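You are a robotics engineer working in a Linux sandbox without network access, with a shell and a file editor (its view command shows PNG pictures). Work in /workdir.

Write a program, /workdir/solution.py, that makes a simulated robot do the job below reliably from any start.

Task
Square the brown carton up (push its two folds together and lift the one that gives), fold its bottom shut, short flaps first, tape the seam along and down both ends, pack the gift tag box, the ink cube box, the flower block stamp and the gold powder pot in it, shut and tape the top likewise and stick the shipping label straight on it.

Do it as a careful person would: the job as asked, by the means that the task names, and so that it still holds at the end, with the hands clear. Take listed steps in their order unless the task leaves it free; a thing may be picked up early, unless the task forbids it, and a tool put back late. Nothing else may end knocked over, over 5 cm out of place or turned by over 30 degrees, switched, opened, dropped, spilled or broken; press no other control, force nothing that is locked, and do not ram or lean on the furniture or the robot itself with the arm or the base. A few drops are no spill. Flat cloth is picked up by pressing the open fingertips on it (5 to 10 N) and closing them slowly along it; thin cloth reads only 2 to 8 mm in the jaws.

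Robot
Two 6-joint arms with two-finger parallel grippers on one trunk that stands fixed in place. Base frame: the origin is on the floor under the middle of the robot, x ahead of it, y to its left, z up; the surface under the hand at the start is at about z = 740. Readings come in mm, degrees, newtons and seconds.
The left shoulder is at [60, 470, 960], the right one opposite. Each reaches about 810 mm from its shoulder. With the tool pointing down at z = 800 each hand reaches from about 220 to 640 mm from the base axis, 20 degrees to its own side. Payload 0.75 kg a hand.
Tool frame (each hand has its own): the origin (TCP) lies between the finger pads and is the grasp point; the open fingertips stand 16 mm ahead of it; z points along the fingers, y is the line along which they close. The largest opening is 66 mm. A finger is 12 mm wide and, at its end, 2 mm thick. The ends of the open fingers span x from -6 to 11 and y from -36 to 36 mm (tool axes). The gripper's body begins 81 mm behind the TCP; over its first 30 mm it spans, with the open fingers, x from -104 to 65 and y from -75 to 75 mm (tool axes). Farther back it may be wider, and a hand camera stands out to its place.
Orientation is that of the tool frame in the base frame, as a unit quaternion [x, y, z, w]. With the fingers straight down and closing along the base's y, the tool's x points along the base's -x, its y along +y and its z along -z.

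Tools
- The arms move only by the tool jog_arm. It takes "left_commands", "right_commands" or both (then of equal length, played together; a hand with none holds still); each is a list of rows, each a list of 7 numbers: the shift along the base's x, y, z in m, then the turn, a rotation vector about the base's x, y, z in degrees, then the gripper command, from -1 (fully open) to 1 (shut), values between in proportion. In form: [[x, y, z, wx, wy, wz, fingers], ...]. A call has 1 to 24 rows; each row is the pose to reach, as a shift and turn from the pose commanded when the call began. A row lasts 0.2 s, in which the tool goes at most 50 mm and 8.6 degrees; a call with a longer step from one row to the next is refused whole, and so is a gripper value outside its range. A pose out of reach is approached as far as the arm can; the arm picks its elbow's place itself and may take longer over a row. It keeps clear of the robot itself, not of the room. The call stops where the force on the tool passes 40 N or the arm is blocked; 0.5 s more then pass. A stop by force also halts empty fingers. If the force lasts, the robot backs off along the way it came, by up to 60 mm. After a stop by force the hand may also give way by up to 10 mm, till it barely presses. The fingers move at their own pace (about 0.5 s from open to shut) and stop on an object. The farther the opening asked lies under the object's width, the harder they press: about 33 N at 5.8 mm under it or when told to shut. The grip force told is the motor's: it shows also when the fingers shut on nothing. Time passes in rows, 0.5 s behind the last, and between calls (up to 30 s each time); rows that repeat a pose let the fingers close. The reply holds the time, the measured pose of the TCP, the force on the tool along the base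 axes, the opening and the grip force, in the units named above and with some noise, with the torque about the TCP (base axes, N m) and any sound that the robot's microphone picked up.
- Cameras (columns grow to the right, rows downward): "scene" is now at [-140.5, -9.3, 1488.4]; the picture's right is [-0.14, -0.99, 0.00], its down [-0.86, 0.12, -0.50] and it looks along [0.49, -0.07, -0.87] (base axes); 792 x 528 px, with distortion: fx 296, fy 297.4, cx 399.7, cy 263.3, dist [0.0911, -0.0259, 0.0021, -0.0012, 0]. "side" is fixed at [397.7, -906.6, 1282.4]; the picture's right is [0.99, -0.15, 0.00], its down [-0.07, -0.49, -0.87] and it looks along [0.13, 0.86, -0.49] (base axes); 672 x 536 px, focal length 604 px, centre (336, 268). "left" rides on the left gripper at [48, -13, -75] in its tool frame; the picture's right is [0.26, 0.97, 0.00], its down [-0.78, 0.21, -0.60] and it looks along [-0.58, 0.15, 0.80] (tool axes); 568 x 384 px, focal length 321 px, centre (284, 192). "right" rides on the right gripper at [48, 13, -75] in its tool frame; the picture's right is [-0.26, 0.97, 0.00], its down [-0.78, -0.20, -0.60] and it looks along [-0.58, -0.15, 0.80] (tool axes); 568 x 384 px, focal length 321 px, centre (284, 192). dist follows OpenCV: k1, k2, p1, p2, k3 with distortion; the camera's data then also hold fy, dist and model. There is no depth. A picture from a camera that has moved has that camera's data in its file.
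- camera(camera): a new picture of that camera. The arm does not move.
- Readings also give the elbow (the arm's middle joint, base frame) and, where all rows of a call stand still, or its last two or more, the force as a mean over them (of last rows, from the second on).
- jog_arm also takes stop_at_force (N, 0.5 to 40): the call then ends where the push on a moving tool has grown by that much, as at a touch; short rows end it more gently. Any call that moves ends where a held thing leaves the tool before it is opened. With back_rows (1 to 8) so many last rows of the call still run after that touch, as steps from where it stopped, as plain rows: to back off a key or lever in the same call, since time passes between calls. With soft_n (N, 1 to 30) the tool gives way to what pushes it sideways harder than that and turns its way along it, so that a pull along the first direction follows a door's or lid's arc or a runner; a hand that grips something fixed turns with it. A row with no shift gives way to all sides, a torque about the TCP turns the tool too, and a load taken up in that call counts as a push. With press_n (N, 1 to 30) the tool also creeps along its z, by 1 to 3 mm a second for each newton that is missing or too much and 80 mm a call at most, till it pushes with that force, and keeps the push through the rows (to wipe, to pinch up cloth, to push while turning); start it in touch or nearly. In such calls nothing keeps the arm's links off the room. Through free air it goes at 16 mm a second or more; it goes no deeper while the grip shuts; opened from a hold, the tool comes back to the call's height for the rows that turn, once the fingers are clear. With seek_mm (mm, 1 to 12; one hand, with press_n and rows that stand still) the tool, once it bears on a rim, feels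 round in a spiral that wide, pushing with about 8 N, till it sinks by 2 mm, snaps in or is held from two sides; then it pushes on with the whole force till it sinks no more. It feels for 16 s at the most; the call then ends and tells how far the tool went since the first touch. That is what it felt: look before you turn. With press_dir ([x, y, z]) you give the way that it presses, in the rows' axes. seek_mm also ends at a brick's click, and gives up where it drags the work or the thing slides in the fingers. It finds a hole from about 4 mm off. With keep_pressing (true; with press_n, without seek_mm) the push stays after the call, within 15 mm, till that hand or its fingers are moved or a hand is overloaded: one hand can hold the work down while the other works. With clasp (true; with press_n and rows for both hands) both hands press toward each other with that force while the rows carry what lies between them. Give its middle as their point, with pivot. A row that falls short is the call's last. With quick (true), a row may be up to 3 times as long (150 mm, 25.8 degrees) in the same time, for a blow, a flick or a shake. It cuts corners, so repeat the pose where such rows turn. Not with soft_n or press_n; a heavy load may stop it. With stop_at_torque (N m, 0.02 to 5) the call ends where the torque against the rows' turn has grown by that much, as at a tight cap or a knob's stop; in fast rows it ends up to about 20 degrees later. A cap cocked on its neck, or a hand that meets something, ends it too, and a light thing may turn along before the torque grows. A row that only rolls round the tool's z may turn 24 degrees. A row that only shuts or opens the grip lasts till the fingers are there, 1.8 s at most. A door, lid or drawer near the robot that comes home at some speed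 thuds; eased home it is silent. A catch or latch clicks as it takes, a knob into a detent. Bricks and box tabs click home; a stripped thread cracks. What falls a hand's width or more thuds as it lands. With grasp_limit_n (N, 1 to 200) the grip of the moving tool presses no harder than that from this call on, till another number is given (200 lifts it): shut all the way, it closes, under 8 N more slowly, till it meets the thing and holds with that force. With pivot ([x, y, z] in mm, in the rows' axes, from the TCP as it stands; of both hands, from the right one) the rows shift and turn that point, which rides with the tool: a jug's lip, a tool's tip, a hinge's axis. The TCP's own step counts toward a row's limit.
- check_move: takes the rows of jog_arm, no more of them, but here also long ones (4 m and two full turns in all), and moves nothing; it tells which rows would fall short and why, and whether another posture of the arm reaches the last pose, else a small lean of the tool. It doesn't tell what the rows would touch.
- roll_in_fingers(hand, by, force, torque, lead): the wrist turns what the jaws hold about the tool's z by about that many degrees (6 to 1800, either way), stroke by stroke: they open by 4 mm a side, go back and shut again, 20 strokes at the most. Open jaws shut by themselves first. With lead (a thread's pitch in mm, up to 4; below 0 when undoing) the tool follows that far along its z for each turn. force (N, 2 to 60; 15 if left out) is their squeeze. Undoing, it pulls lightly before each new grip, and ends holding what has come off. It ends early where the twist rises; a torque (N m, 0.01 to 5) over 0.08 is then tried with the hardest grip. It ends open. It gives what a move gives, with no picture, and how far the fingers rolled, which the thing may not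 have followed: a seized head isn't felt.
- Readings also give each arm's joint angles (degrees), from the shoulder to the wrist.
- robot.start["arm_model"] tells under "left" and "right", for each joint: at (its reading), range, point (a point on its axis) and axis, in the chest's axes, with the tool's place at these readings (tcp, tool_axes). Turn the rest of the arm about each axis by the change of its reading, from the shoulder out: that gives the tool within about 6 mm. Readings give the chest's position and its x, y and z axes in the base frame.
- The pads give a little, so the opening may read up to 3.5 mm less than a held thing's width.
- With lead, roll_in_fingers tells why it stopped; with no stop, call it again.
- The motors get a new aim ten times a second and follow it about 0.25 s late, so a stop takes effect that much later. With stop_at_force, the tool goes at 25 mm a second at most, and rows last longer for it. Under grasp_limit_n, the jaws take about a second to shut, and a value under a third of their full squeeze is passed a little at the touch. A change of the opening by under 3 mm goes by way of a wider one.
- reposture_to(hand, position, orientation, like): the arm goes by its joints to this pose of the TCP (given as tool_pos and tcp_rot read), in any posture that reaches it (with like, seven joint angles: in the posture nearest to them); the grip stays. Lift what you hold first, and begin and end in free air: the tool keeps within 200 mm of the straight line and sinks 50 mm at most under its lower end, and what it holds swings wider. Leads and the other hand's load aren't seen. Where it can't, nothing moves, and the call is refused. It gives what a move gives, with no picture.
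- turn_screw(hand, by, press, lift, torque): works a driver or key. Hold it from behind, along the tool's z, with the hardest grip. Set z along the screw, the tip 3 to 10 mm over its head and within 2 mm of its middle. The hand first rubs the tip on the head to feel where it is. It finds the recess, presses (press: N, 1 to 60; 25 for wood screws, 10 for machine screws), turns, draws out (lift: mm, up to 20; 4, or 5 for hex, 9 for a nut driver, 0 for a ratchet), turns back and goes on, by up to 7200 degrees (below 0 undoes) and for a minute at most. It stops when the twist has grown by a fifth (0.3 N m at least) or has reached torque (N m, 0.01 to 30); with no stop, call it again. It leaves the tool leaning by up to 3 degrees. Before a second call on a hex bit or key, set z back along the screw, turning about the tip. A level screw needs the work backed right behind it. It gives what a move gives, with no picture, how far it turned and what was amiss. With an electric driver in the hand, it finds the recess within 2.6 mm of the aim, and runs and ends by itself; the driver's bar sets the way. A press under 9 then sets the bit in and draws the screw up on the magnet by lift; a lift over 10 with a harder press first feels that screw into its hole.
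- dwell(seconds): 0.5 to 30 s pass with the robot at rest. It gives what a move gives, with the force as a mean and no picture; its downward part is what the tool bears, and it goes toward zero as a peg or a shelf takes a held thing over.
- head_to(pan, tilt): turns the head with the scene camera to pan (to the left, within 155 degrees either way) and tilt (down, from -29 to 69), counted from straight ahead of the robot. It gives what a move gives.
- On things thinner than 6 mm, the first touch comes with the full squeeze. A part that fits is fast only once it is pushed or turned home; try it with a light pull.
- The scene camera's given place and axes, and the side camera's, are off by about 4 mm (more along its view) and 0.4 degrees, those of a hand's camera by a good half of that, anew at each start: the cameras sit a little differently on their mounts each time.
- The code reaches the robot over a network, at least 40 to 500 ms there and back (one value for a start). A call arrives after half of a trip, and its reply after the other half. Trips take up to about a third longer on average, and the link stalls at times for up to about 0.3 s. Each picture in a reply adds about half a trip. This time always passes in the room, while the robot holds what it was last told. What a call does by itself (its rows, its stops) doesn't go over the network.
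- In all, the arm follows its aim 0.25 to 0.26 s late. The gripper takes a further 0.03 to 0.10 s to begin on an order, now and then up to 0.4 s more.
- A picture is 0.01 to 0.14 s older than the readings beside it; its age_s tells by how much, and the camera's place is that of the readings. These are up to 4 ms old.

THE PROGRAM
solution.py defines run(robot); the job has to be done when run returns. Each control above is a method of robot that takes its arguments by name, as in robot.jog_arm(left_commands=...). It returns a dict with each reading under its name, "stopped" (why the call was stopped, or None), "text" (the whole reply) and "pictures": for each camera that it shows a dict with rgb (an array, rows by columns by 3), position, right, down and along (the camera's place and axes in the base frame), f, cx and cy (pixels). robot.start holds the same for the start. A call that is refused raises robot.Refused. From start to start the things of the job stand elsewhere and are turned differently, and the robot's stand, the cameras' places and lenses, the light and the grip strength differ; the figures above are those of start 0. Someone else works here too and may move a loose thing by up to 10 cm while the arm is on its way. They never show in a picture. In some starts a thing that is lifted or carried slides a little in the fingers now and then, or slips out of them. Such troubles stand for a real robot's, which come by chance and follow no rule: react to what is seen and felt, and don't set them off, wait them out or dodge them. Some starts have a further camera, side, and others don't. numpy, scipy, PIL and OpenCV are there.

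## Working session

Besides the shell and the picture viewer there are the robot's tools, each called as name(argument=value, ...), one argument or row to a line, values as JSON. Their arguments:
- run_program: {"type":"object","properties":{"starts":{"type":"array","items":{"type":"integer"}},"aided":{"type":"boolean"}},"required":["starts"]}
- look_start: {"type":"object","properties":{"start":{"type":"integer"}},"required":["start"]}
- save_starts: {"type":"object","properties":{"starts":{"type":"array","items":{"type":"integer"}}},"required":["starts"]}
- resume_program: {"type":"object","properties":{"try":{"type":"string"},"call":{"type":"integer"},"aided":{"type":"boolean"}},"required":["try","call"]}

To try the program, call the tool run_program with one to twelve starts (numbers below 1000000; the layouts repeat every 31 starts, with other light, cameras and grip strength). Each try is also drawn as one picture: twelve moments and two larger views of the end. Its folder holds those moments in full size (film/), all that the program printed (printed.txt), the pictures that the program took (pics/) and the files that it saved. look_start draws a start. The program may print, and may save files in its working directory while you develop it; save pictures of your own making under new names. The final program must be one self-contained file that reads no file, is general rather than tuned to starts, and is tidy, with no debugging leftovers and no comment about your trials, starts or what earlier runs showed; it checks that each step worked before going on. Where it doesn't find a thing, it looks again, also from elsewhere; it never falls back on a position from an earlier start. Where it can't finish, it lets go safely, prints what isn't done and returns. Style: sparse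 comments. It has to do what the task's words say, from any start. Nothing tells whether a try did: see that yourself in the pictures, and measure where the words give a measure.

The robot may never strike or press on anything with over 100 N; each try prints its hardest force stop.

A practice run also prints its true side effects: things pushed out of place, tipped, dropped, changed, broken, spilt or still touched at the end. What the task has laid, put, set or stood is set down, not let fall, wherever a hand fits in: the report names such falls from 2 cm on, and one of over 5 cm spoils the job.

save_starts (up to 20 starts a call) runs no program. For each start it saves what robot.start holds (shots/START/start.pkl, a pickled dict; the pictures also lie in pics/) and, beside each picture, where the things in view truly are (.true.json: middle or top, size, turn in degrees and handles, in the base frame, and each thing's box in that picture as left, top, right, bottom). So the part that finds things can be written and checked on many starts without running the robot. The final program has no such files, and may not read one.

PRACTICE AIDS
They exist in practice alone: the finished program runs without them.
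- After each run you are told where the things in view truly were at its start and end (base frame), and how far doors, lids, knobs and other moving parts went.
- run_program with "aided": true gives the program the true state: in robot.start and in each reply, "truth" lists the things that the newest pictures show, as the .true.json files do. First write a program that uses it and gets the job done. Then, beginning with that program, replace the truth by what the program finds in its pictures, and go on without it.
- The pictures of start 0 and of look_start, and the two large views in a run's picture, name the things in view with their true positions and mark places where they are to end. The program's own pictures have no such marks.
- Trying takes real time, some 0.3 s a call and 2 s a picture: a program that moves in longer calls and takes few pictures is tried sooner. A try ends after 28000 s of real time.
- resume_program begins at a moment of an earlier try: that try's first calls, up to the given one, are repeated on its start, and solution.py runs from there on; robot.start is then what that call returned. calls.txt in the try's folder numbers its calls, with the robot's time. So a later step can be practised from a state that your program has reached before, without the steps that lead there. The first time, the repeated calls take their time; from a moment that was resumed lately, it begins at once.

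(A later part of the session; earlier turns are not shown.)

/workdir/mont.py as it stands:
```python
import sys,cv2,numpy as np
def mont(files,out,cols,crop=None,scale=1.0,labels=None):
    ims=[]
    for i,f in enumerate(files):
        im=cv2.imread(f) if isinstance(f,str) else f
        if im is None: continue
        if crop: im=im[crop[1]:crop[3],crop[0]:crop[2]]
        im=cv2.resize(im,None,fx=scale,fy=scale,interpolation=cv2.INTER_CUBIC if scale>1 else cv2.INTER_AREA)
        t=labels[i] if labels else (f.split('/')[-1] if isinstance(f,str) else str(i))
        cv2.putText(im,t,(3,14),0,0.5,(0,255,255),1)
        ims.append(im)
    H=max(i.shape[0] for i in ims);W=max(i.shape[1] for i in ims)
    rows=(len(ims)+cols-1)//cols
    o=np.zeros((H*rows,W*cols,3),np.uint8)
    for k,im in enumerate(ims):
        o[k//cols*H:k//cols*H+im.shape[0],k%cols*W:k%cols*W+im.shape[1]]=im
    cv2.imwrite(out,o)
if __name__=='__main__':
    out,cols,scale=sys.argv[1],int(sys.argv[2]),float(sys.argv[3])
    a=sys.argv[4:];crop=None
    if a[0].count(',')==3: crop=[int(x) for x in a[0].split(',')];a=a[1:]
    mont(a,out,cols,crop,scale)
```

View /workdir/v/a.png

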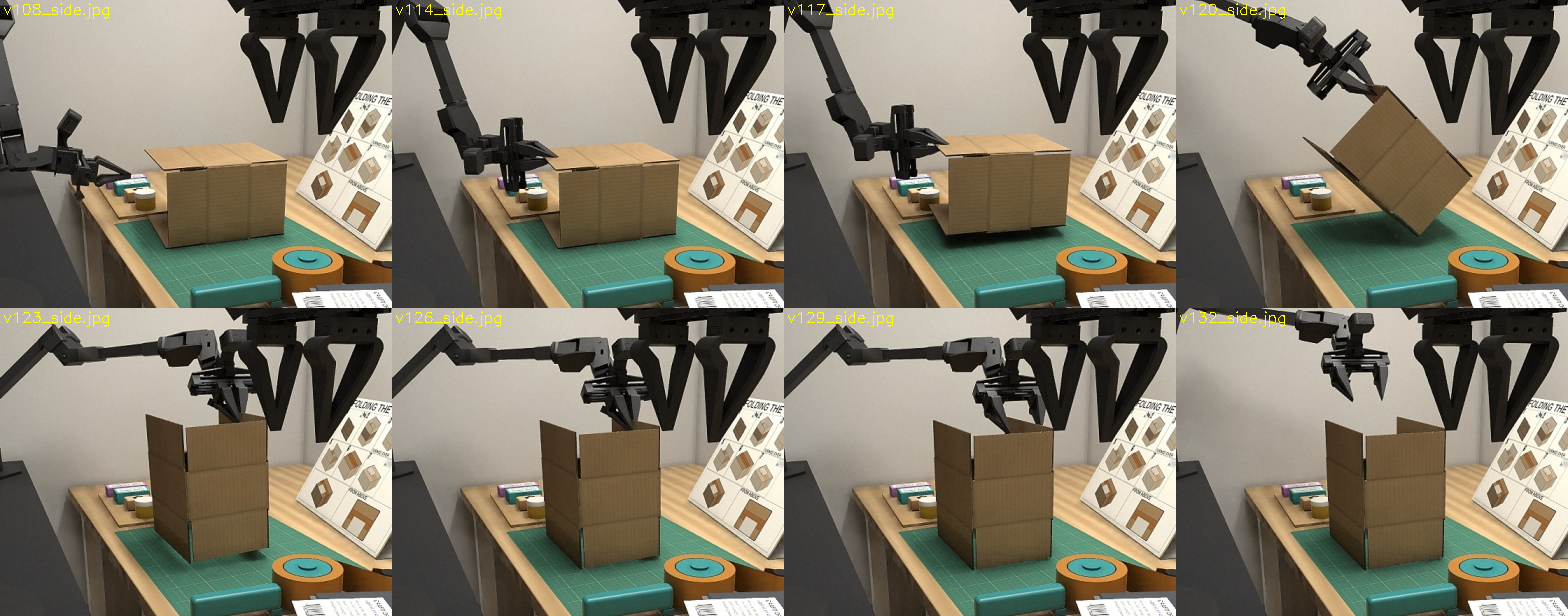

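```bash
cd /workdir && ls && cat src/a_core.py
```

```text
build.py
dev
last.sh
mont.py
pics
runs
shots
solution.py
src
start0
v
import copy

import cv2
import numpy as np
from scipy.spatial.transform import Rotation

TABLE = 740.0
HANDS = ("left", "right")
SIDE = {"left": -1, "right": 1}
OPEN, SHUT = -1.0, 1.0
EX, EY, EZ = np.eye(3)


class Failed(Exception):
    """A step could not be done."""


# ---------------------------------------------------------------- geometry

def vec(*v):
    return np.array(v, float)


def unit(v):
    return np.asarray(v, float) / np.linalg.norm(v)


def wrap(a, period=360.0):
    return (a + period / 2) % period - period / 2


def cos(a):
    return np.cos(np.radians(a))


def sin(a):
    return np.sin(np.radians(a))


def heading(v):
    return np.degrees(np.arctan2(v[1], v[0]))


def rx(a):
    c, s = cos(a), sin(a)
    return np.array([[1, 0, 0], [0, c, -s], [0, s, c]])


def ry(a):
    c, s = cos(a), sin(a)
    return np.array([[c, 0, s], [0, 1, 0], [-s, 0, c]])


def rz(a):
    c, s = cos(a), sin(a)
    return np.array([[c, -s, 0], [s, c, 0], [0, 0, 1]])


def turn(v):
    return cv2.Rodrigues(np.radians(np.asarray(v, float)))[0]


def turn_of(R):
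    return Rotation.from_matrix(R).as_rotvec(degrees=True)


def frame(z, y):
    """Tool axes with the fingers along z, closing as nearly as possible along y."""
    z = unit(z)
    y = unit(np.asarray(y, float) - z * np.dot(y, z))
    return np.column_stack([np.cross(y, z), y, z])


FLANGE = np.array([[0, 0, 1.0], [0, 1, 0], [-1, 0, 0]])


def aim(yaw, pitch=90.0, roll=0.0):
    """Tool axes that point towards yaw and down by pitch; at roll 0 the jaws close level."""
    return rz(yaw) @ ry(pitch) @ rx(roll) @ FLANGE


class Pose:
    """A rigid frame."""

    def __init__(self, p, R):
        self.p, self.R = np.asarray(p, float), np.asarray(R, float)

    def __call__(self, *local):
        return np.asarray(local[0] if len(local) == 1 else local, float) @ self.R.T + self.p

    def __matmul__(self, other):
        return Pose(self(other.p), self.R @ other.R)

    def __add__(self, shift):
        return Pose(self.p + shift, self.R)

    def __sub__(self, shift):
        return Pose(self.p - shift, self.R)

    def inv(self):
        return Pose(-self.p @ self.R, self.R.T)

    def local(self, P):
        return (np.asarray(P, float) - self.p) @ self.R

    def ahead(self, d):
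        return Pose(self.p + self.R[:, 2] * d, self.R)

    def turned(self, R, about):
        return Pose(about + R @ (self.p - about), R @ self.R)

    def towards(self, other, t):
        return Pose(self.p + (other.p - self.p) * t, turn(turn_of(other.R @ self.R.T) * t) @ self.R)

    def apart(self, other):
        return np.linalg.norm(other.p - self.p), np.linalg.norm(turn_of(other.R @ self.R.T))

    @property
    def yaw(self):
        return heading(self.R[:, 0])


def gauss_newton(residual, x, steps=6, robust=None, h=1e-3):
    """Least squares; robust gives a Cauchy scale per residual. Returns x, residuals, covariance."""
    x = np.array(x, float)
    for step in range(steps):
        e = residual(x)
        J = np.stack([(residual(x + d * h) - e) / h for d in np.eye(len(x))], 1)
        w = np.ones(len(e)) if robust is None else 1 / (1 + (e / (robust * (3 if step < steps // 3 else 1))) ** 2)
        H = J.T @ (J * w[:, None]) + 1e-9 * np.eye(len(x))
        x -= np.linalg.solve(H, J.T @ (w * e))
    return x, residual(x), np.linalg.inv(H)


# ---------------------------------------------------------------- arms

SHOULDER = {"left": vec(60, 470, 960), "right": vec(60, -470, 960)}
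UPPER_ARM, FOREARM, HAND = vec(59.55, 0, 300), 300.0, 200.0
Q_LOW, Q_HIGH = vec(-175, -104, 2, -175, -105, -175), vec(175, 70, 178, 175, 126, 175)
SAG = vec(0, 0.16, 0.09, 0.2, 0.4, 0.5)
FLEX = vec(0, 0, 0.02, 0.2, 0.1, 0.1)
FRICTION = vec(0.13, 0.52, 0.5, 0.2, 0.22, 0.3)
LOAD_FRICTION = vec(0, 0.076, 0, 0, 0, 0)
COMPLIANCE = vec(0.34, 0.2, 0.14, 0.7, 0.4, 0.6)
TIP = vec(2.5, 0, 16)
NOTHING = np.zeros(3)


def chain(hand, q):
    """The tool's pose, the joints' axes and a point on each axis."""
    s, base = SIDE[hand], SHOULDER[hand]
    R0 = rz(s * q[0])
    elbow = base + R0 @ ry(q[1]) @ UPPER_ARM
    R2 = R0 @ ry(q[1] + q[2] - 90)
    wrist = elbow + R2[:, 0] * FOREARM
    R3 = R2 @ rx(s * q[3])
    R4 = R3 @ ry(q[4])
    axes = np.array([s * EZ, R0[:, 1], R0[:, 1], s * R2[:, 0], R3[:, 1], s * R4[:, 0]])
    points = np.array([base, base, elbow, wrist, wrist, wrist])
    return Pose(wrist + R4[:, 0] * HAND, R4 @ rx(s * q[5]) @ FLANGE), axes, points


def forward(hand, q):
    return chain(hand, q)[0]


def postures(hand, pose):
    """Both joint solutions for a pose (wrist bent down, bent up); none if it is too far."""
    s = SIDE[hand]
    w = pose.p - pose.R[:, 2] * HAND - SHOULDER[hand]
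    upper, offset = np.linalg.norm(UPPER_ARM), np.degrees(np.arctan2(UPPER_ARM[0], UPPER_ARM[2]))
    c = (w @ w - upper ** 2 - FOREARM ** 2) / (2 * upper * FOREARM)
    if abs(c) > 1:
        return []
    bend = np.degrees(np.arccos(c))
    q1 = heading([w[2], np.hypot(w[0], w[1])]) - heading([upper + FOREARM * c, FOREARM * sin(bend)]) - offset
    q2 = bend + offset
    M = (rz(heading(w)) @ ry(q1 + q2 - 90)).T @ pose.R @ FLANGE.T
    q3, q5 = heading([-M[2, 0], M[1, 0]]), heading([M[0, 2], M[0, 1]])
    q4 = np.degrees(np.arccos(np.clip(M[0, 0], -1, 1)))
    return [vec(s * heading(w), q1, q2, s * wrap(q3 + k), q4 * (-1 if k else 1), s * wrap(q5 + k)) for k in (0, 180)]


def room(q):
    """Degrees left to the nearest joint limit."""
    return min((q - Q_LOW).min(), (Q_HIGH - q).min())


def inverse(hand, pose, near=None):
    found = postures(hand, pose)
    if near is None:
        found = found[:1]
    if not found:
        return None
    q = found[0] if near is None else min(found, key=lambda q: np.abs(q - near).sum())
    return q if room(q) > 0 else None


def weight_torque(hand, q, load=None):
    """Gravity's torque on each joint; load is (kg, point in the tool frame)."""
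    tool, axes, points = chain(hand, q)
    base, elbow, wrist = points[0], points[2], points[3]
    masses = [(0.8, (base + 2 * elbow) / 3, 2), (0.4, 0.6 * elbow + 0.4 * wrist, 3),
              (0.4, 0.2 * elbow + 0.8 * wrist, 4), (0.9, tool(0, 0, -110), 6), (0.15, tool(-80, 0, -100), 6)]
    if load:
        masses.append((load[0], tool(load[1]), 6))
    torque = np.zeros(6)
    for kg, place, joints in masses:
        d = place - points[:joints]
        torque[:joints] += kg * 0.00981 * (d[:, 0] * axes[:joints, 1] - d[:, 1] * axes[:joints, 0])
    return torque


class Arm:
    """One arm's calibration, and the commands that make up for its sag and friction."""

    def __init__(self, hand, reading):
        self.hand = hand
        self.offset = np.zeros(6)
        self.mount = Pose(np.zeros(3), np.eye(3))
        self.load = None
        self.grip, self.push, self.contact = OPEN, NOTHING, TIP
        self.way = np.zeros(6)
        self.trim = np.zeros(6)
        self.update(reading)
        self.command = self.read
        self.goal = self.q

    def update(self, reading):
        h = self.hand
        self.read = Pose(reading[h + "_tool_pos"], Rotation.from_quat(reading[h + "_tcp_rot"]).as_matrix())
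        coarse = np.array(reading[h + "_joint angles"], float)[[0, 1, 3, 4, 5, 6]]
        self.q_read = coarse
        self.width = reading[h + "_gripper_width"]
        self.force = np.array(reading[h + "_contact_force"], float)

    @property
    def q(self):
        return self.q_read + self.offset + FLEX * weight_torque(self.hand, self.q_read, self.load)

    @property
    def pose(self):
        """Where the tool truly is."""
        fine = forward(self.hand, self.q_read).inv() @ self.read
        return forward(self.hand, self.q) @ fine

    @property
    def target(self):
        """Where the tool was last meant to go."""
        return forward(self.hand, self.goal)

    def motor_angles(self, q, way, push=NOTHING):
        g = weight_torque(self.hand, q, self.load)
        tool, axes, points = chain(self.hand, q)
        effort = (axes * np.cross(tool(self.contact) - points, push)).sum(1) / 1000
        return (q - self.offset - (SAG + FLEX) * g + way * (FRICTION + LOAD_FRICTION * np.abs(g))
                + COMPLIANCE * effort + self.trim)

    def halted(self):
        """After a stop the robot commands the pose that keeps the arm where it is."""
        self.goal, self.way, self.trim, self.push = self.q, np.zeros(6), np.zeros(6), NOTHING
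        self.command = forward(self.hand, self.motor_angles(self.q, self.way))

    def plan(self, track):
        """The command poses and friction directions for a run of (true joint angles, grip, push)."""
        way, before, out = self.way, self.goal, []
        for q, _, push in track:
            way = np.clip(way + (q - before) / 0.08, -1, 1)
            out.append((forward(self.hand, self.motor_angles(q, way, push)), way))
            before = q
        return out


class Rig:
    """The robot in true coordinates."""

    def __init__(self, robot):
        self.robot = robot
        self.arms = {h: Arm(h, robot.start) for h in HANDS}
        self.head = Pose(np.zeros(3), np.eye(3))
        self.mat = None

    def __getitem__(self, hand):
        return self.arms[hand]

    def call(self, name, **args):
        reply = getattr(self.robot, name)(**args)
        if "left_tool_pos" in reply:
            for arm in self.arms.values():
                arm.update(reply)
        return reply

    def look(self, name):
        view = View(self.call("camera", camera=name)["pictures"][name])
        view.name = name
        if name == "scene":
            view.pose = view.pose @ self.head
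        else:
            arm = self[name]
            view.on_tool = arm.read.inv() @ view.pose
            view.pose = arm.pose @ view.on_tool @ arm.mount
        return view

    def move(self, *stops, speed=25.0, spin=6.0, hold=1, by_joints=False, **options):
        """Straight moves through stops, each {hand: pose or (pose, grip, push)}; mm and degrees a row."""
        hands = [h for h in HANDS if any(h in stop for stop in stops)]
        tracks = {h: [(self[h].goal, self[h].grip, self[h].push)] for h in hands}
        for stop in stops:
            legs, rows = {}, 1
            for h in hands:
                q, grip, push = tracks[h][-1]
                given = stop[h] if isinstance(stop.get(h), tuple) else (stop.get(h),)
                pose, new_grip, new_push = (given + (None, None))[:3]
                if new_push is None:
                    new_push = push if pose is None else NOTHING
                start = forward(h, q)
                legs[h] = (start, q, pose or start, grip if new_grip is None else new_grip, push, new_push)
                far, angle = start.apart(legs[h][2])
                rows = max(rows, far / speed, angle / spin, np.linalg.norm(new_push - push) / 6)
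                if by_joints:
                    rows = max(rows, np.abs(self.solve(h, legs[h][2], q) - q).max() / spin)
            rows = int(np.ceil(rows - 1e-3))
            for h, (start, q0, end, grip, push, new_push) in legs.items():
                for t in np.arange(1, rows + 1) / rows:
                    if by_joints:
                        q = q0 + (self.solve(h, end, q0) - q0) * t
                    else:
                        q = self.solve(h, start.towards(end, t), tracks[h][-1][0])
                    tracks[h].append((q, grip, push + (new_push - push) * t))
        return self.play({h: track[1:] for h, track in tracks.items()}, hold, **options)

    @staticmethod
    def solve(hand, pose, near):
        q = inverse(hand, pose, near)
        if q is None:
            raise Failed(f"the {hand} arm does not reach {np.round(pose.p)}")
        return q

    def play(self, tracks, hold, **options):
        """Sends rows of (true joint angles, grip, push). Returns why the robot stopped, if it did."""
        plans = {h: self[h].plan(track) for h, track in tracks.items()}
        rows, before = [], {h: self[h].command for h in tracks}
        for i in range(len(next(iter(tracks.values())))):
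            steps = [before[h].apart(plans[h][i][0]) for h in tracks]
            parts = int(max(max(far / 49, angle / 8.4) for far, angle in steps)) + 1
            for t in np.arange(1, parts + 1) / parts:
                rows.append({h: (before[h].towards(plans[h][i][0], t), plans[h][i][1], *tracks[h][i]) for h in tracks})
            before = {h: plans[h][i][0] for h in tracks}
        rows += rows[-1:] * hold
        while rows:
            count = 0
            while count < min(24, len(rows)) and all(self[h].command.apart(rows[count][h][0])[1] < 170 for h in tracks):
                count += 1
            batch, rows = rows[:count], rows[count:]
            commands = {}
            for h in tracks:
                origin = self[h].command
                commands[h + "_commands"] = [
                    [*map(float, (row[h][0].p - origin.p) / 1000), *map(float, turn_of(row[h][0].R @ origin.R.T)),
                     float(row[h][3])] for row in batch]
            reply = self.call("jog_arm", **commands, **options)
            for h in tracks:
                arm = self[h]
                arm.command, arm.way, arm.goal, arm.grip, arm.push = batch[-1][h]
            if reply["stopped"]:
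                for arm in self.arms.values():
                    arm.halted()
                return reply["stopped"]
        return None

    def go(self, hand, *poses, grip=None, push=None, **options):
        return self.move(*[{hand: (pose, grip, push)} for pose in poses], **options)

    def jaws(self, hand, grip, rows=3, **options):
        return self.move({hand: (None, grip)}, hold=rows, **options)

    def settle(self, *hands, within=2.0, tries=2):
        """In free air, takes out what is left between where the hands are and where they should be."""
        for _ in range(tries):
            off = [h for h in hands if self[h].pose.apart(self[h].target)[0] > within]
            if not off:
                break
            for h in off:
                arm = self[h]
                error = arm.goal - arm.q
                back = (error * arm.way < 0) & (np.abs(error) > 0.15)
                arm.trim = np.clip(arm.trim + 0.7 * error, -2.5, 2.5)
                arm.way = np.where(back, 0.7 * np.sign(error), arm.way)
            self.play({h: [(self[h].goal, self[h].grip, NOTHING)] for h in off}, 1)

    def swing(self, hand, pose, near=None):
        """Goes by the joints, in free air."""
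        arm = self[hand]
        q = self.solve(hand, pose, near)
        arm.trim, arm.push = np.zeros(6), NOTHING
        way = np.clip(q - arm.q, -1, 1)
        motors = arm.motor_angles(q, way)
        command = forward(hand, motors)
        reply = self.call("reposture_to", hand=hand, position=list(map(float, command.p)),
                          orientation=list(map(float, Rotation.from_matrix(command.R).as_quat())),
                          like=list(map(float, np.insert(motors, 2, 0))))
        arm.command, arm.goal, arm.way = command, q, way
        return reply["stopped"]


def opening(mm):
    """The gripper command for an opening."""
    return float(np.clip(1 - mm / 33.0, -1, 1))
```

```bash
cd /workdir && cat src/b_view.py && cat dev/devtools.py && cat build.py && cat last.sh
```

```text
# ---------------------------------------------------------------- pictures

class View:
    """A picture with its camera."""

    def __init__(self, picture):
        self.rgb = np.asarray(picture["rgb"])
        u, _, v = np.linalg.svd(np.column_stack([picture["right"], picture["down"], picture["along"]]))
        self.pose = Pose(picture["position"], u @ v)
        self.focal = vec(picture["f"], picture.get("fy", picture["f"]))
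        self.centre = vec(picture["cx"], picture["cy"]) - 0.5
        self.lens = np.array(picture.get("dist", np.zeros(5)), float)
        self.smooth = cv2.GaussianBlur(self.rgb.astype(np.float32), (0, 0), 0.7)
        r, g, _ = cv2.split(self.smooth)
        self.green = (g - r) / (g + r + 12)

    def project(self, P):
        q = self.pose.local(P)
        depth = np.maximum(q[..., 2], 1e-3)
        x, y = np.clip(q[..., 0] / depth, -1.8, 1.8), np.clip(q[..., 1] / depth, -1.8, 1.8)
        k1, k2, p1, p2, k3 = self.lens
        r = x * x + y * y
        gain = 1 + r * (k1 + r * (k2 + r * k3))
        bent = [x * gain + 2 * p1 * x * y + p2 * (r + 2 * x * x), y * gain + p1 * (r + 2 * y * y) + 2 * p2 * x * y]
        return np.stack(bent, -1) * self.focal + self.centre

    def local_rays(self, uv):
        uv = np.asarray(uv, float)
        if not uv.size:
            return np.zeros((0, 3))
        flat = cv2.undistortPoints(((uv - self.centre) / self.focal).reshape(-1, 1, 2), np.eye(3), self.lens)
        return np.concatenate([flat.reshape(uv.shape), np.ones(uv.shape[:-1] + (1,))], -1)

    def hit(self, uv, z):
        """Where the pixels' rays meet the height z."""
        d = self.local_rays(uv) @ self.pose.R.T
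        return self.pose.p + d * ((z - self.pose.p[2]) / d[..., 2])[..., None]

    def sample(self, image, P):
        """The image's values at a 2-D array of points; NaN outside."""
        uv = self.project(P).astype(np.float32)
        return cv2.remap(image, uv[..., 0], uv[..., 1], cv2.INTER_LINEAR, borderValue=(np.nan,) * 3)


def grid(plane, xs, ys):
    X, Y = np.meshgrid(xs, ys, indexing="ij")
    return plane(np.stack([X, Y, np.zeros_like(X)], -1))


def blobs(mask, least):
    """The pixel lists (row, column) of the mask's regions, largest first."""
    count, labels, stats, _ = cv2.connectedComponentsWithStats(mask.astype(np.uint8), connectivity=4)
    order = sorted(range(1, count), key=lambda i: -stats[i, cv2.CC_STAT_AREA])
    return [np.argwhere(labels == i) for i in order if stats[i, cv2.CC_STAT_AREA] >= least]


def disc(size):
    return cv2.getStructuringElement(cv2.MORPH_ELLIPSE, (size, size))


# ---------------------------------------------------------------- calibration on the cutting mat

MAT = vec(180, 220)


def mat_marks(kind):
    """Points on the mat's rim or grid lines, and the lines' normals."""
    points, normals = [], []
    for axis in (0, 1):
        across, along = np.eye(3)[axis], np.eye(3)[1 - axis]
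        if kind == "rim":
            places, step = (-MAT[axis], MAT[axis]), 4.0
        else:
            pitch = 50 if kind == "heavy" else 10
            places, step = [c for c in range(10 - int(MAT[axis]), int(MAT[axis]), 10) if c % pitch == 0], 10.0
        for c in places:
            for t in np.arange(15 - MAT[1 - axis], MAT[1 - axis] - 14, step):
                points.append(across * c + along * t)
                normals.append(across * (np.sign(c) if kind == "rim" else 1))
    return np.array(points), np.array(normals)


MAT_MARKS = {kind: mat_marks(kind) for kind in ("rim", "heavy", "thin")}


def find_marks(view, kind, reach):
    """With the view's pose in the mat's frame: rays to the marks found, their lines and pixels per mm."""
    P, N = MAT_MARKS[kind]
    uv = view.project(P)
    seen = (view.pose.local(P)[:, 2] > 30) & (uv > -40).all(1) & (uv < np.add(view.rgb.shape[1::-1], 40)).all(1)
    if not seen.any():
        return np.zeros((0, 3)), np.zeros((0, 3)), np.zeros((0, 3)), np.zeros(0)
    P, N = P[seen], N[seen]
    T = np.cross(N, EZ)
    half, step = max(3, round(3 * view.pose.p[2] / view.focal[0])), 0.5 if reach > 5 else 0.25
    t, k = np.arange(-reach - half, reach + half + 0.01, step), int(half / step)
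    X = P[:, None] + N[:, None] * t[None, :, None]
    green = view.sample(view.green, X)
    if kind == "rim":
        total = np.cumsum(np.clip(np.nan_to_num(green) / 0.1, -1, 1), 1)
        score = (2 * total[:, k:-k] - total[:, :-2 * k] - total[:, 2 * k:]) / (2 * k)
        found = score.max(1) > 0.55
        slope = np.nan_to_num(np.gradient(view.sample(view.smooth[..., 0] - view.smooth[..., 1], X), axis=1))
        weight = np.clip(slope[:, k:-k], 0, None) ** 2
    else:
        light = np.log(1 + sum(view.sample(view.smooth[..., 1], X + T[:, None] * s) for s in (-2.5, 0, 2.5)))
        score = np.nan_to_num(light[:, k:-k] - np.maximum(light[:, :-2 * k], light[:, 2 * k:]), nan=-1)
        score[~((green[:, :-2 * k] > 0.06) & (green[:, 2 * k:] > 0.06))] = -1
        found = score.max(1) > (0.12 if kind == "heavy" else 0.035)
        weight = np.clip(score - 0.5 * score.max(1, keepdims=True), 0, None)
    weight = weight * (np.abs(np.arange(score.shape[1]) - score.argmax(1)[:, None]) <= 0.7 * k)
    Q = P + N * ((weight * t[k:-k]).sum(1) / (weight.sum(1) + 1e-9))[:, None]
    uv = view.project(Q)
    a, b = view.project(Q + T) - uv, view.project(Q + N) - uv
    scale = np.abs(a[:, 0] * b[:, 1] - a[:, 1] * b[:, 0]) / (np.linalg.norm(a, axis=1) + 1e-9)
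    if kind == "thin":
        found &= scale > 0.6
    return view.local_rays(uv[found]), P[found], N[found], scale[found]


def mark_errors(camera, marks):
    rays, P, N, scale = marks
    d = rays @ camera.R.T
    return ((camera.p - d * (camera.p[2] / d[:, 2])[:, None] - P) * N).sum(1) * scale


def nudge(x):
    return Pose(x[:3], turn(x[3:6]))


def register(view, mat, stages):
    """Aligns a picture with the mat, coarse to fine. Returns the marks and the camera in the mat's frame."""
    view = copy.copy(view)
    view.pose = start = mat.inv() @ view.pose
    x = np.zeros(6)
    for kinds, tolerance, (mm, degrees) in stages:
        marks = [np.concatenate(part) for part in zip(*[find_marks(view, *kind) for kind in kinds])]
        if len(marks[0]) < 30:
            return None
        x, e, _ = gauss_newton(lambda x: np.r_[mark_errors(start @ nudge(x), marks), x[:3] / mm, x[3:] / degrees],
                               x, 8, np.r_[np.full(len(marks[0]), tolerance), np.full(6, 1e3)])
        view.pose = start @ nudge(x)
    good = np.abs(e[:-6]) < 0.6
    if good.sum() < 100 or np.median(np.abs(e[:-6])) > 0.25:
        return None
    return [part[good] for part in marks], view.pose


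SCENE_STAGES = [([("rim", 25)], 3, (1, 0.2)), ([("rim", 10)], 1, (2, 0.3)), ([("rim", 5)], 0.5, (8, 0.8))]
HAND_STAGES = [([("rim", 35)], 4, (0.7, 0.2)), ([("rim", 12)], 1.5, (0.7, 0.2)),
               ([("rim", 8), ("heavy", 8)], 1.5, (10, 3)), ([("rim", 5), ("heavy", 5)], 1.5, (10, 3)),
               ([("rim", 3), ("thin", 3)], 0.5, (30, 10)), ([("rim", 3), ("thin", 2)], 0.5, (30, 10))]


def find_mat(view):
    """The mat's frame: the place where a green rectangle of its size has the best rim."""
    xs, ys = np.arange(100, 850, 4.0), np.arange(-500, 600, 4.0)
    green = np.clip(np.nan_to_num(view.sample(view.green, grid(Pose(EZ * TABLE, np.eye(3)), xs, ys))) / 0.1, -1, 1)
    X, Y = np.meshgrid(np.arange(-260, 261, 4.0), np.arange(-280, 281, 4.0), indexing="ij")
    best = (0, None)
    for yaw in np.arange(-12, 12.1, 1.5):
        out = np.maximum(np.abs(X * cos(yaw) + Y * sin(yaw)) - MAT[0], np.abs(Y * cos(yaw) - X * sin(yaw)) - MAT[1])
        kernel = (-np.sign(out) * (np.abs(out) < 16)).astype(np.float32)
        score = cv2.filter2D(green, -1, kernel / np.abs(kernel).sum(), borderType=cv2.BORDER_CONSTANT)
        i, j = np.unravel_index(score.argmax(), score.shape)
        if score[i, j] > best[0]:
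            best = (score[i, j], Pose((xs[i], ys[j], TABLE), rz(yaw)))
    return best[1] if best[0] > 0.4 else None


class Calibration:
    """Joint offsets, camera mounts and the mat's place, fitted to all pictures of the mat at once."""

    SPREAD = np.r_[10, 10, 1.5, np.tile(np.r_[[1.5] * 6, [2.0] * 3, [0.25] * 3], 2), 3, 3, 5, [0.4] * 3]

    def __init__(self, rig, scene, mat):
        self.rig, self.scene, self.mat = rig, scene.pose, mat
        self.shots, self.x = [], np.zeros(len(self.SPREAD))

    def add(self, view):
        found = register(view, self.rig.mat, SCENE_STAGES if view.name == "scene" else HAND_STAGES)
        if found is None:
            return False
        marks, camera = found
        _, _, covariance = gauss_newton(lambda x: mark_errors(camera @ nudge(x), marks) / 0.5, np.zeros(6), 1)
        floor = np.diag(np.r_[[0.3] * 3, [0.08] * 3] ** 2) * (0.05 if view.name == "scene" else 1)
        shot = {"name": view.name, "camera": camera, "weight": np.linalg.cholesky(np.linalg.inv(covariance + floor)).T}
        if view.name != "scene":
            arm = self.rig[view.name]
            shot["q"] = arm.q - arm.offset
            shot["on_tool"] = forward(view.name, arm.q_read).inv() @ arm.read @ view.on_tool
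        self.shots.append(shot)
        self.fit()
        return True

    def unpack(self, x):
        arms = {h: (x[3 + 12 * i:9 + 12 * i], nudge(x[9 + 12 * i:])) for i, h in enumerate(HANDS)}
        return Pose(self.mat.p + vec(x[0], x[1], 0), rz(x[2]) @ self.mat.R), arms, nudge(x[27:])

    def errors(self, x):
        mat, arms, head = self.unpack(x)
        out = []
        for shot in self.shots:
            name = shot["name"]
            if name == "scene":
                camera = self.scene @ head
            else:
                camera = forward(name, shot["q"] + arms[name][0]) @ shot["on_tool"] @ arms[name][1]
            miss = (mat @ shot["camera"]).inv() @ camera
            out.append(shot["weight"] @ np.r_[miss.p, np.degrees(cv2.Rodrigues(miss.R)[0].ravel())])
        return np.array(out)

    def fit(self):
        robust = np.r_[np.full(6 * len(self.shots), 3.0), np.full(len(self.x), 1e3)]
        self.x = gauss_newton(lambda x: np.r_[self.errors(x).ravel(), x / self.SPREAD], self.x, 3, robust)[0]
        self.rig.mat, arms, self.rig.head = self.unpack(self.x)
        for h in HANDS:
            self.rig[h].offset, self.rig[h].mount = arms[h]

    def count(self, name):
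        fits = np.linalg.norm(self.errors(self.x), axis=1) < 8
        return sum(ok and shot["name"] == name for ok, shot in zip(fits, self.shots))


def rest_pose(hand):
    return Pose((330, -SIDE[hand] * 520, 1060), aim(0))


def survey_pose(hand, spot, yaw, pitch, roll, distance):
    """The tool pose whose camera sees spot between the fingers; angles as for the right hand."""
    s = SIDE[hand]
    R = aim(s * yaw, pitch, s * roll)
    return Pose(spot - R @ (unit([-0.4, -0.1 * s, 0.9]) * distance + vec(48, 13 * s, -75)), R)


SURVEY = [((-130, -170), 20, 95, 0, 330), ((-130, -170), 50, 80, 100, 300), ((130, -170), 30, 80, -90, 310),
          ((-110, 150), 65, 55, 150, 330), ((130, -170), 80, 30, 160, 300), ((-130, -170), 100, 55, 80, 280),
          ((-130, -170), 0, 60, -110, 290), ((130, 150), 45, 60, 0, 380), ((130, -170), 40, 75, 20, 300),
          ((-130, -170), 60, 60, -150, 300)]


def calibrate(rig):
    rig.move({h: rest_pose(h) for h in HANDS}, speed=45)
    for pan, tilt in ((2, 50), (-10, 45), (15, 55)):
        rig.call("head_to", pan=pan, tilt=tilt)
        scene = rig.look("scene")
        rig.mat = find_mat(scene)
        if rig.mat is not None:
            fit = Calibration(rig, scene, rig.mat)
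            if fit.add(scene):
                break
    else:
        raise Failed("the cutting mat was not found")
    for hand in HANDS:
        for (x, y), *angles in SURVEY:
            pose = survey_pose(hand, rig.mat(x, SIDE[hand] * y, 0), *angles)
            if fit.count(hand) < 6 and inverse(hand, pose) is not None:
                rig.swing(hand, pose)
                fit.add(rig.look(hand))
        rig.swing(hand, rest_pose(hand))
        if fit.count(hand) < 3:
            raise Failed(f"the {hand} arm could not be calibrated")
    return fit


# ---- development only
import pickle, json, time, base64, traceback
np.set_printoptions(precision=1, suppress=True, linewidth=170)
_T0 = time.time()
class DEV: calls=0; t=0; truth={}; n=0; robot=None
def log(*a):
    with open('log.txt', 'a') as f: print(f'[{DEV.calls} {DEV.t:.0f}s]', *a, file=f)
_call = Rig.call
def _dcall(self, name, **args):
    try: r = _call(self, name, **args)
    except Exception as e:
        log('REFUSED', name, e); raise
    if name != 'check_move': DEV.calls += 1
    DEV.t = r.get('t', DEV.t)
    if r.get('truth') is not None: DEV.truth = {t['name'].replace('brown carton ', ''): t for t in r['truth']}
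    if name != 'camera':
        for l in r['text'].split('\n'):
            k = l.split(':')[0]
            if not (k.startswith(('left_', 'right_', 'chest', 'head pan')) or k == 't' or 'joints allow' in k): log('  text:', l[:260])
    return r
Rig.call = _dcall
_look = Rig.look
def _dlook(self, name):
    v = _look(self, name); w = copy.copy(v); del w.smooth, w.green
    d = dict(w.__dict__); d['pose'] = (v.pose.p, v.pose.R); d.pop('on_tool', None); d['truth'] = DEV.truth
    d['arms'] = {h: (self[h].pose.p, self[h].pose.R, self[h].width, self[h].q) for h in HANDS}
    if self.mat is not None: d['mat'] = (self.mat.p, self.mat.R)
    pickle.dump(d, open(f'v{DEV.calls:03d}_{name}.pkl', 'wb')); cv2.imwrite(f'v{DEV.calls:03d}_{name}.jpg', v.rgb[:, :, ::-1], [1, 92])
    return v
Rig.look = _dlook
def side(rig):
    try: p = rig.call('camera', camera='side')['pictures']['side']
    except Exception: return
    cv2.imwrite(f'v{DEV.calls:03d}_side.jpg', p['rgb'][:, :, ::-1], [1, 92])
def st(rig, h):
    a = rig[h]; return f"{h[0]} p{a.pose.p} err{a.pose.p-a.target.p} {turn_of(a.pose.R@a.target.R.T)} F{a.force} w{a.width}"
def tr(*names):
    out = []
    for n, t in DEV.truth.items():
        if names and not any(k in n for k in names): continue
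        out.append(f"{n}={t['now']:.0f}" if 'now' in t else f"{n}@{t.get('centre', t.get('top'))} y{t.get('yaw')} t{t.get('tilt')}")
    return '; '.join(out)
def enc(o):
    if isinstance(o, np.ndarray): return {'__a': o.tolist()}
    if isinstance(o, (np.floating, np.integer, np.bool_)): return o.item()
    if isinstance(o, dict): return {'__d': [[k, enc(v)] for k, v in o.items()]}
    if isinstance(o, tuple): return {'__t': [enc(v) for v in o]}
    if isinstance(o, list): return [enc(v) for v in o]
    if o is DEV.robot: return {'__r': 0}
    if isinstance(o, View): return None
    if hasattr(o, '__dict__'): return {'__o': type(o).__name__, 'v': enc(o.__dict__)}
    return o
def dec(o):
    if isinstance(o, list): return [dec(v) for v in o]
    if not isinstance(o, dict): return o
    if '__a' in o: return np.array(o['__a'])
    if '__d' in o: return {k: dec(v) for k, v in o['__d']}
    if '__t' in o: return tuple(dec(v) for v in o['__t'])
    if '__r' in o: return DEV.robot
    x = object.__new__(globals()[o['__o']]); x.__dict__.update(dec(o['v']))
    if o['__o']=='Arm': x.__dict__.setdefault('push',NOTHING); x.__dict__.setdefault('contact',TIP)
    return x
def ckpt(name, state):
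    json.dump({'calls': DEV.calls, 't': DEV.t, 'state': enc(state)}, open(f'ck_{name}.json', 'w')); log('CKPT', name, 'real', round(time.time() - _T0))
def restore(robot):
    DEV.robot = robot
    if RESUME is None: return None
    r = json.loads(RESUME); DEV.calls, DEV.t = r['calls'], r['t']; return dec(r['state'])
def tip(p,R): return Pose(vec(*p)-R@vec(2.5,0,16),R)
ROLLER_=vec(230,-37,0)
def gunpose(roller,az,e):
    R=rz(az)@ry(e)@rx(90); return Pose(vec(*roller)-R@ROLLER_,R)
def gun(): return str([(n,t.get('centre'),t.get('yaw'),t.get('tilt'),t.get('handles'),t.get('size')) for n,t in DEV.truth.items() if 'tape' in n])
def truegun():
    t=DEV.truth['teal tape gun']; return vec(*t['handles'][0]),vec(*t['centre']),t['yaw'],t['tilt']
def tipf(p,R,f=0): return Pose(vec(*p)-R@vec(2.5,34*f,16),R)
def er(rig,h):
    a=rig[h]; return f"{h[0]}e{a.pose.p-a.target.p} F{np.round(a.force).astype(int)}"
def angs():
    T=DEV.truth; g=lambda n: f"{T[n]['now']:.0f}" if n in T else '?'
    c=T.get('brown carton')
    return f"th{g('left wall')} B[{' '.join(g(k+' bottom flap') for k in ('left','right','front','back'))}] T[{' '.join(g(k+' top flap') for k in ('left','right','front','back'))}] "+(f"{[int(v) for v in c['centre']]} y{c['yaw']:.0f} t{c['tilt']}" if c else '')
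def shot(rig,tag=''):
    side(rig); log(tag,angs(),'|',er(rig,'left'),er(rig,'right'))
REC=[]
_upd=Arm.update
def _dupd(self,r):
    _upd(self,r); self.torque=np.array(r[self.hand+'_ft_torque'],float)
Arm.update=_dupd
def rec(rig):
    for h in HANDS:
        a=rig[h]; qc=inverse(h,a.command,a.q_read); qr=inverse(h,a.read,a.q_read)
        if qc is not None and qr is not None: REC.append((h,qc,qr,a.force,a.torque))
    pickle.dump(REC,open('rec.pkl','wb'))
def best(h,*poses):
    out=[]
    for q0 in postures(h,poses[0]):
        q=q0; m=room(q)
        for a,b in zip(poses,poses[1:]):
            for t in np.linspace(0,1,7)[1:]:
                ps=postures(h,a.towards(b,t))
                if not ps: m=-99; break
                n=min(ps,key=lambda x:np.abs(x-q).sum()); m=min(m,room(n),40-np.abs(n-q).max()); q=n
        out.append((m,q0))
    m,q=max(out,key=lambda o:o[0]); log('best',h,round(m),q); return q
def angs():
    T=DEV.truth; g=lambda n: f"{T[n]['now']:.0f}" if n in T else '?'
    c=T.get('brown carton'); th=[T[n]['now'] for n in ('left wall','right wall') if n in T]+[180-T[n]['now'] for n in ('back wall',) if n in T]
    return f"th{round(th[0]) if th else '?'} B[{' '.join(g(k+' bottom flap') for k in ('left','right','front','back'))}] T[{' '.join(g(k+' top flap') for k in ('left','right','front','back'))}] "+(f"{[int(v) for v in c['centre']]} y{c['yaw']:.0f} t{c['tilt']}" if c else '')
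def shot2(rig,tag=''):
    rig.look('scene'); T=DEV.truth; side(rig); DEV.truth={**T,**DEV.truth}; log(tag,angs(),'|',er(rig,'left'),er(rig,'right'))
def truebox():
    """box frame from truth of the walls' flaps (Z towards the bottom)"""
    T=DEV.truth; P=[];Q=[]
    for n,q in (('brown carton',(0,-76.7,0)),('back wall',(0,76.7,0)),('left wall',(-106.7,0,0)),('right wall',(106.7,0,0))):
        if n in T: P.append(T[n]['centre']); Q.append(q)
    for e,s in (('bottom',1),('top',-1)):
        for n,q in (('front',(0,-75,46*s)),('back',(0,75,46*s)),('left',(-105,0,42*s)),('right',(105,0,42*s))):
            if f'{n} {e} flap' in T: P.append(T[f'{n} {e} flap']['pivot']); Q.append(q)
    P,Q=np.array(P,float),np.array(Q,float); u,_,v=np.linalg.svd((P-P.mean(0)).T@(Q-Q.mean(0))); R=u@np.diag([1,1,np.linalg.det(u@v)])@v
    return Pose(P.mean(0)-R@Q.mean(0),R)
def shot2(rig,tag=''):
    rig.look('scene'); T=DEV.truth; side(rig); DEV.truth={**T,**DEV.truth}; B=truebox()
    log(tag,angs().split('] [')[0],'box',B.p,f'y{B.yaw:.0f}',np.round(B.R[:,2],2).tolist(),'|',er(rig,'left'),er(rig,'right')); return B
import sys,glob,json
# build.py exp.py [run ckpt] | final
src=''.join(open(f).read() for f in sorted(glob.glob('/workdir/src/*.py')))
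if sys.argv[1]=='final': out=src.rstrip()+'\n'
else:
    res=None
    if len(sys.argv)>2:
        d=glob.glob(f'/workdir/runs/{sys.argv[2]}*')[0]; res=open(f'{d}/ck_{sys.argv[3]}.json').read(); j=json.loads(res)
        print('try',d.split('/')[-1],'call',j['calls'],'t',j['t'],[l.strip() for l in open(d+'/calls.txt') if l.split()[0]==str(j['calls'])])
    out=src+f'RESUME={res!r}\n'+open('/workdir/dev/devtools.py').read()+open(f'/workdir/dev/{sys.argv[1]}.py').read()
compile(out,'s','exec'); open('/workdir/solution.py','w').write(out)
#!/bin/bash
# last.sh [cols scale crop] : log and side montage of newest run
D=$(ls -d /workdir/runs/* | tail -1); echo $D $(date +%T); cut -c1-${W:-260} $D/log.txt; tail -12 $D/printed.txt 2>/dev/null
F=$(ls $D/v*_${CAM:-side}.jpg 2>/dev/null); [ -n "$F" ] && python3 /workdir/mont.py /workdir/v/a.png ${1:-4} ${2:-0.8} $3 $F
```

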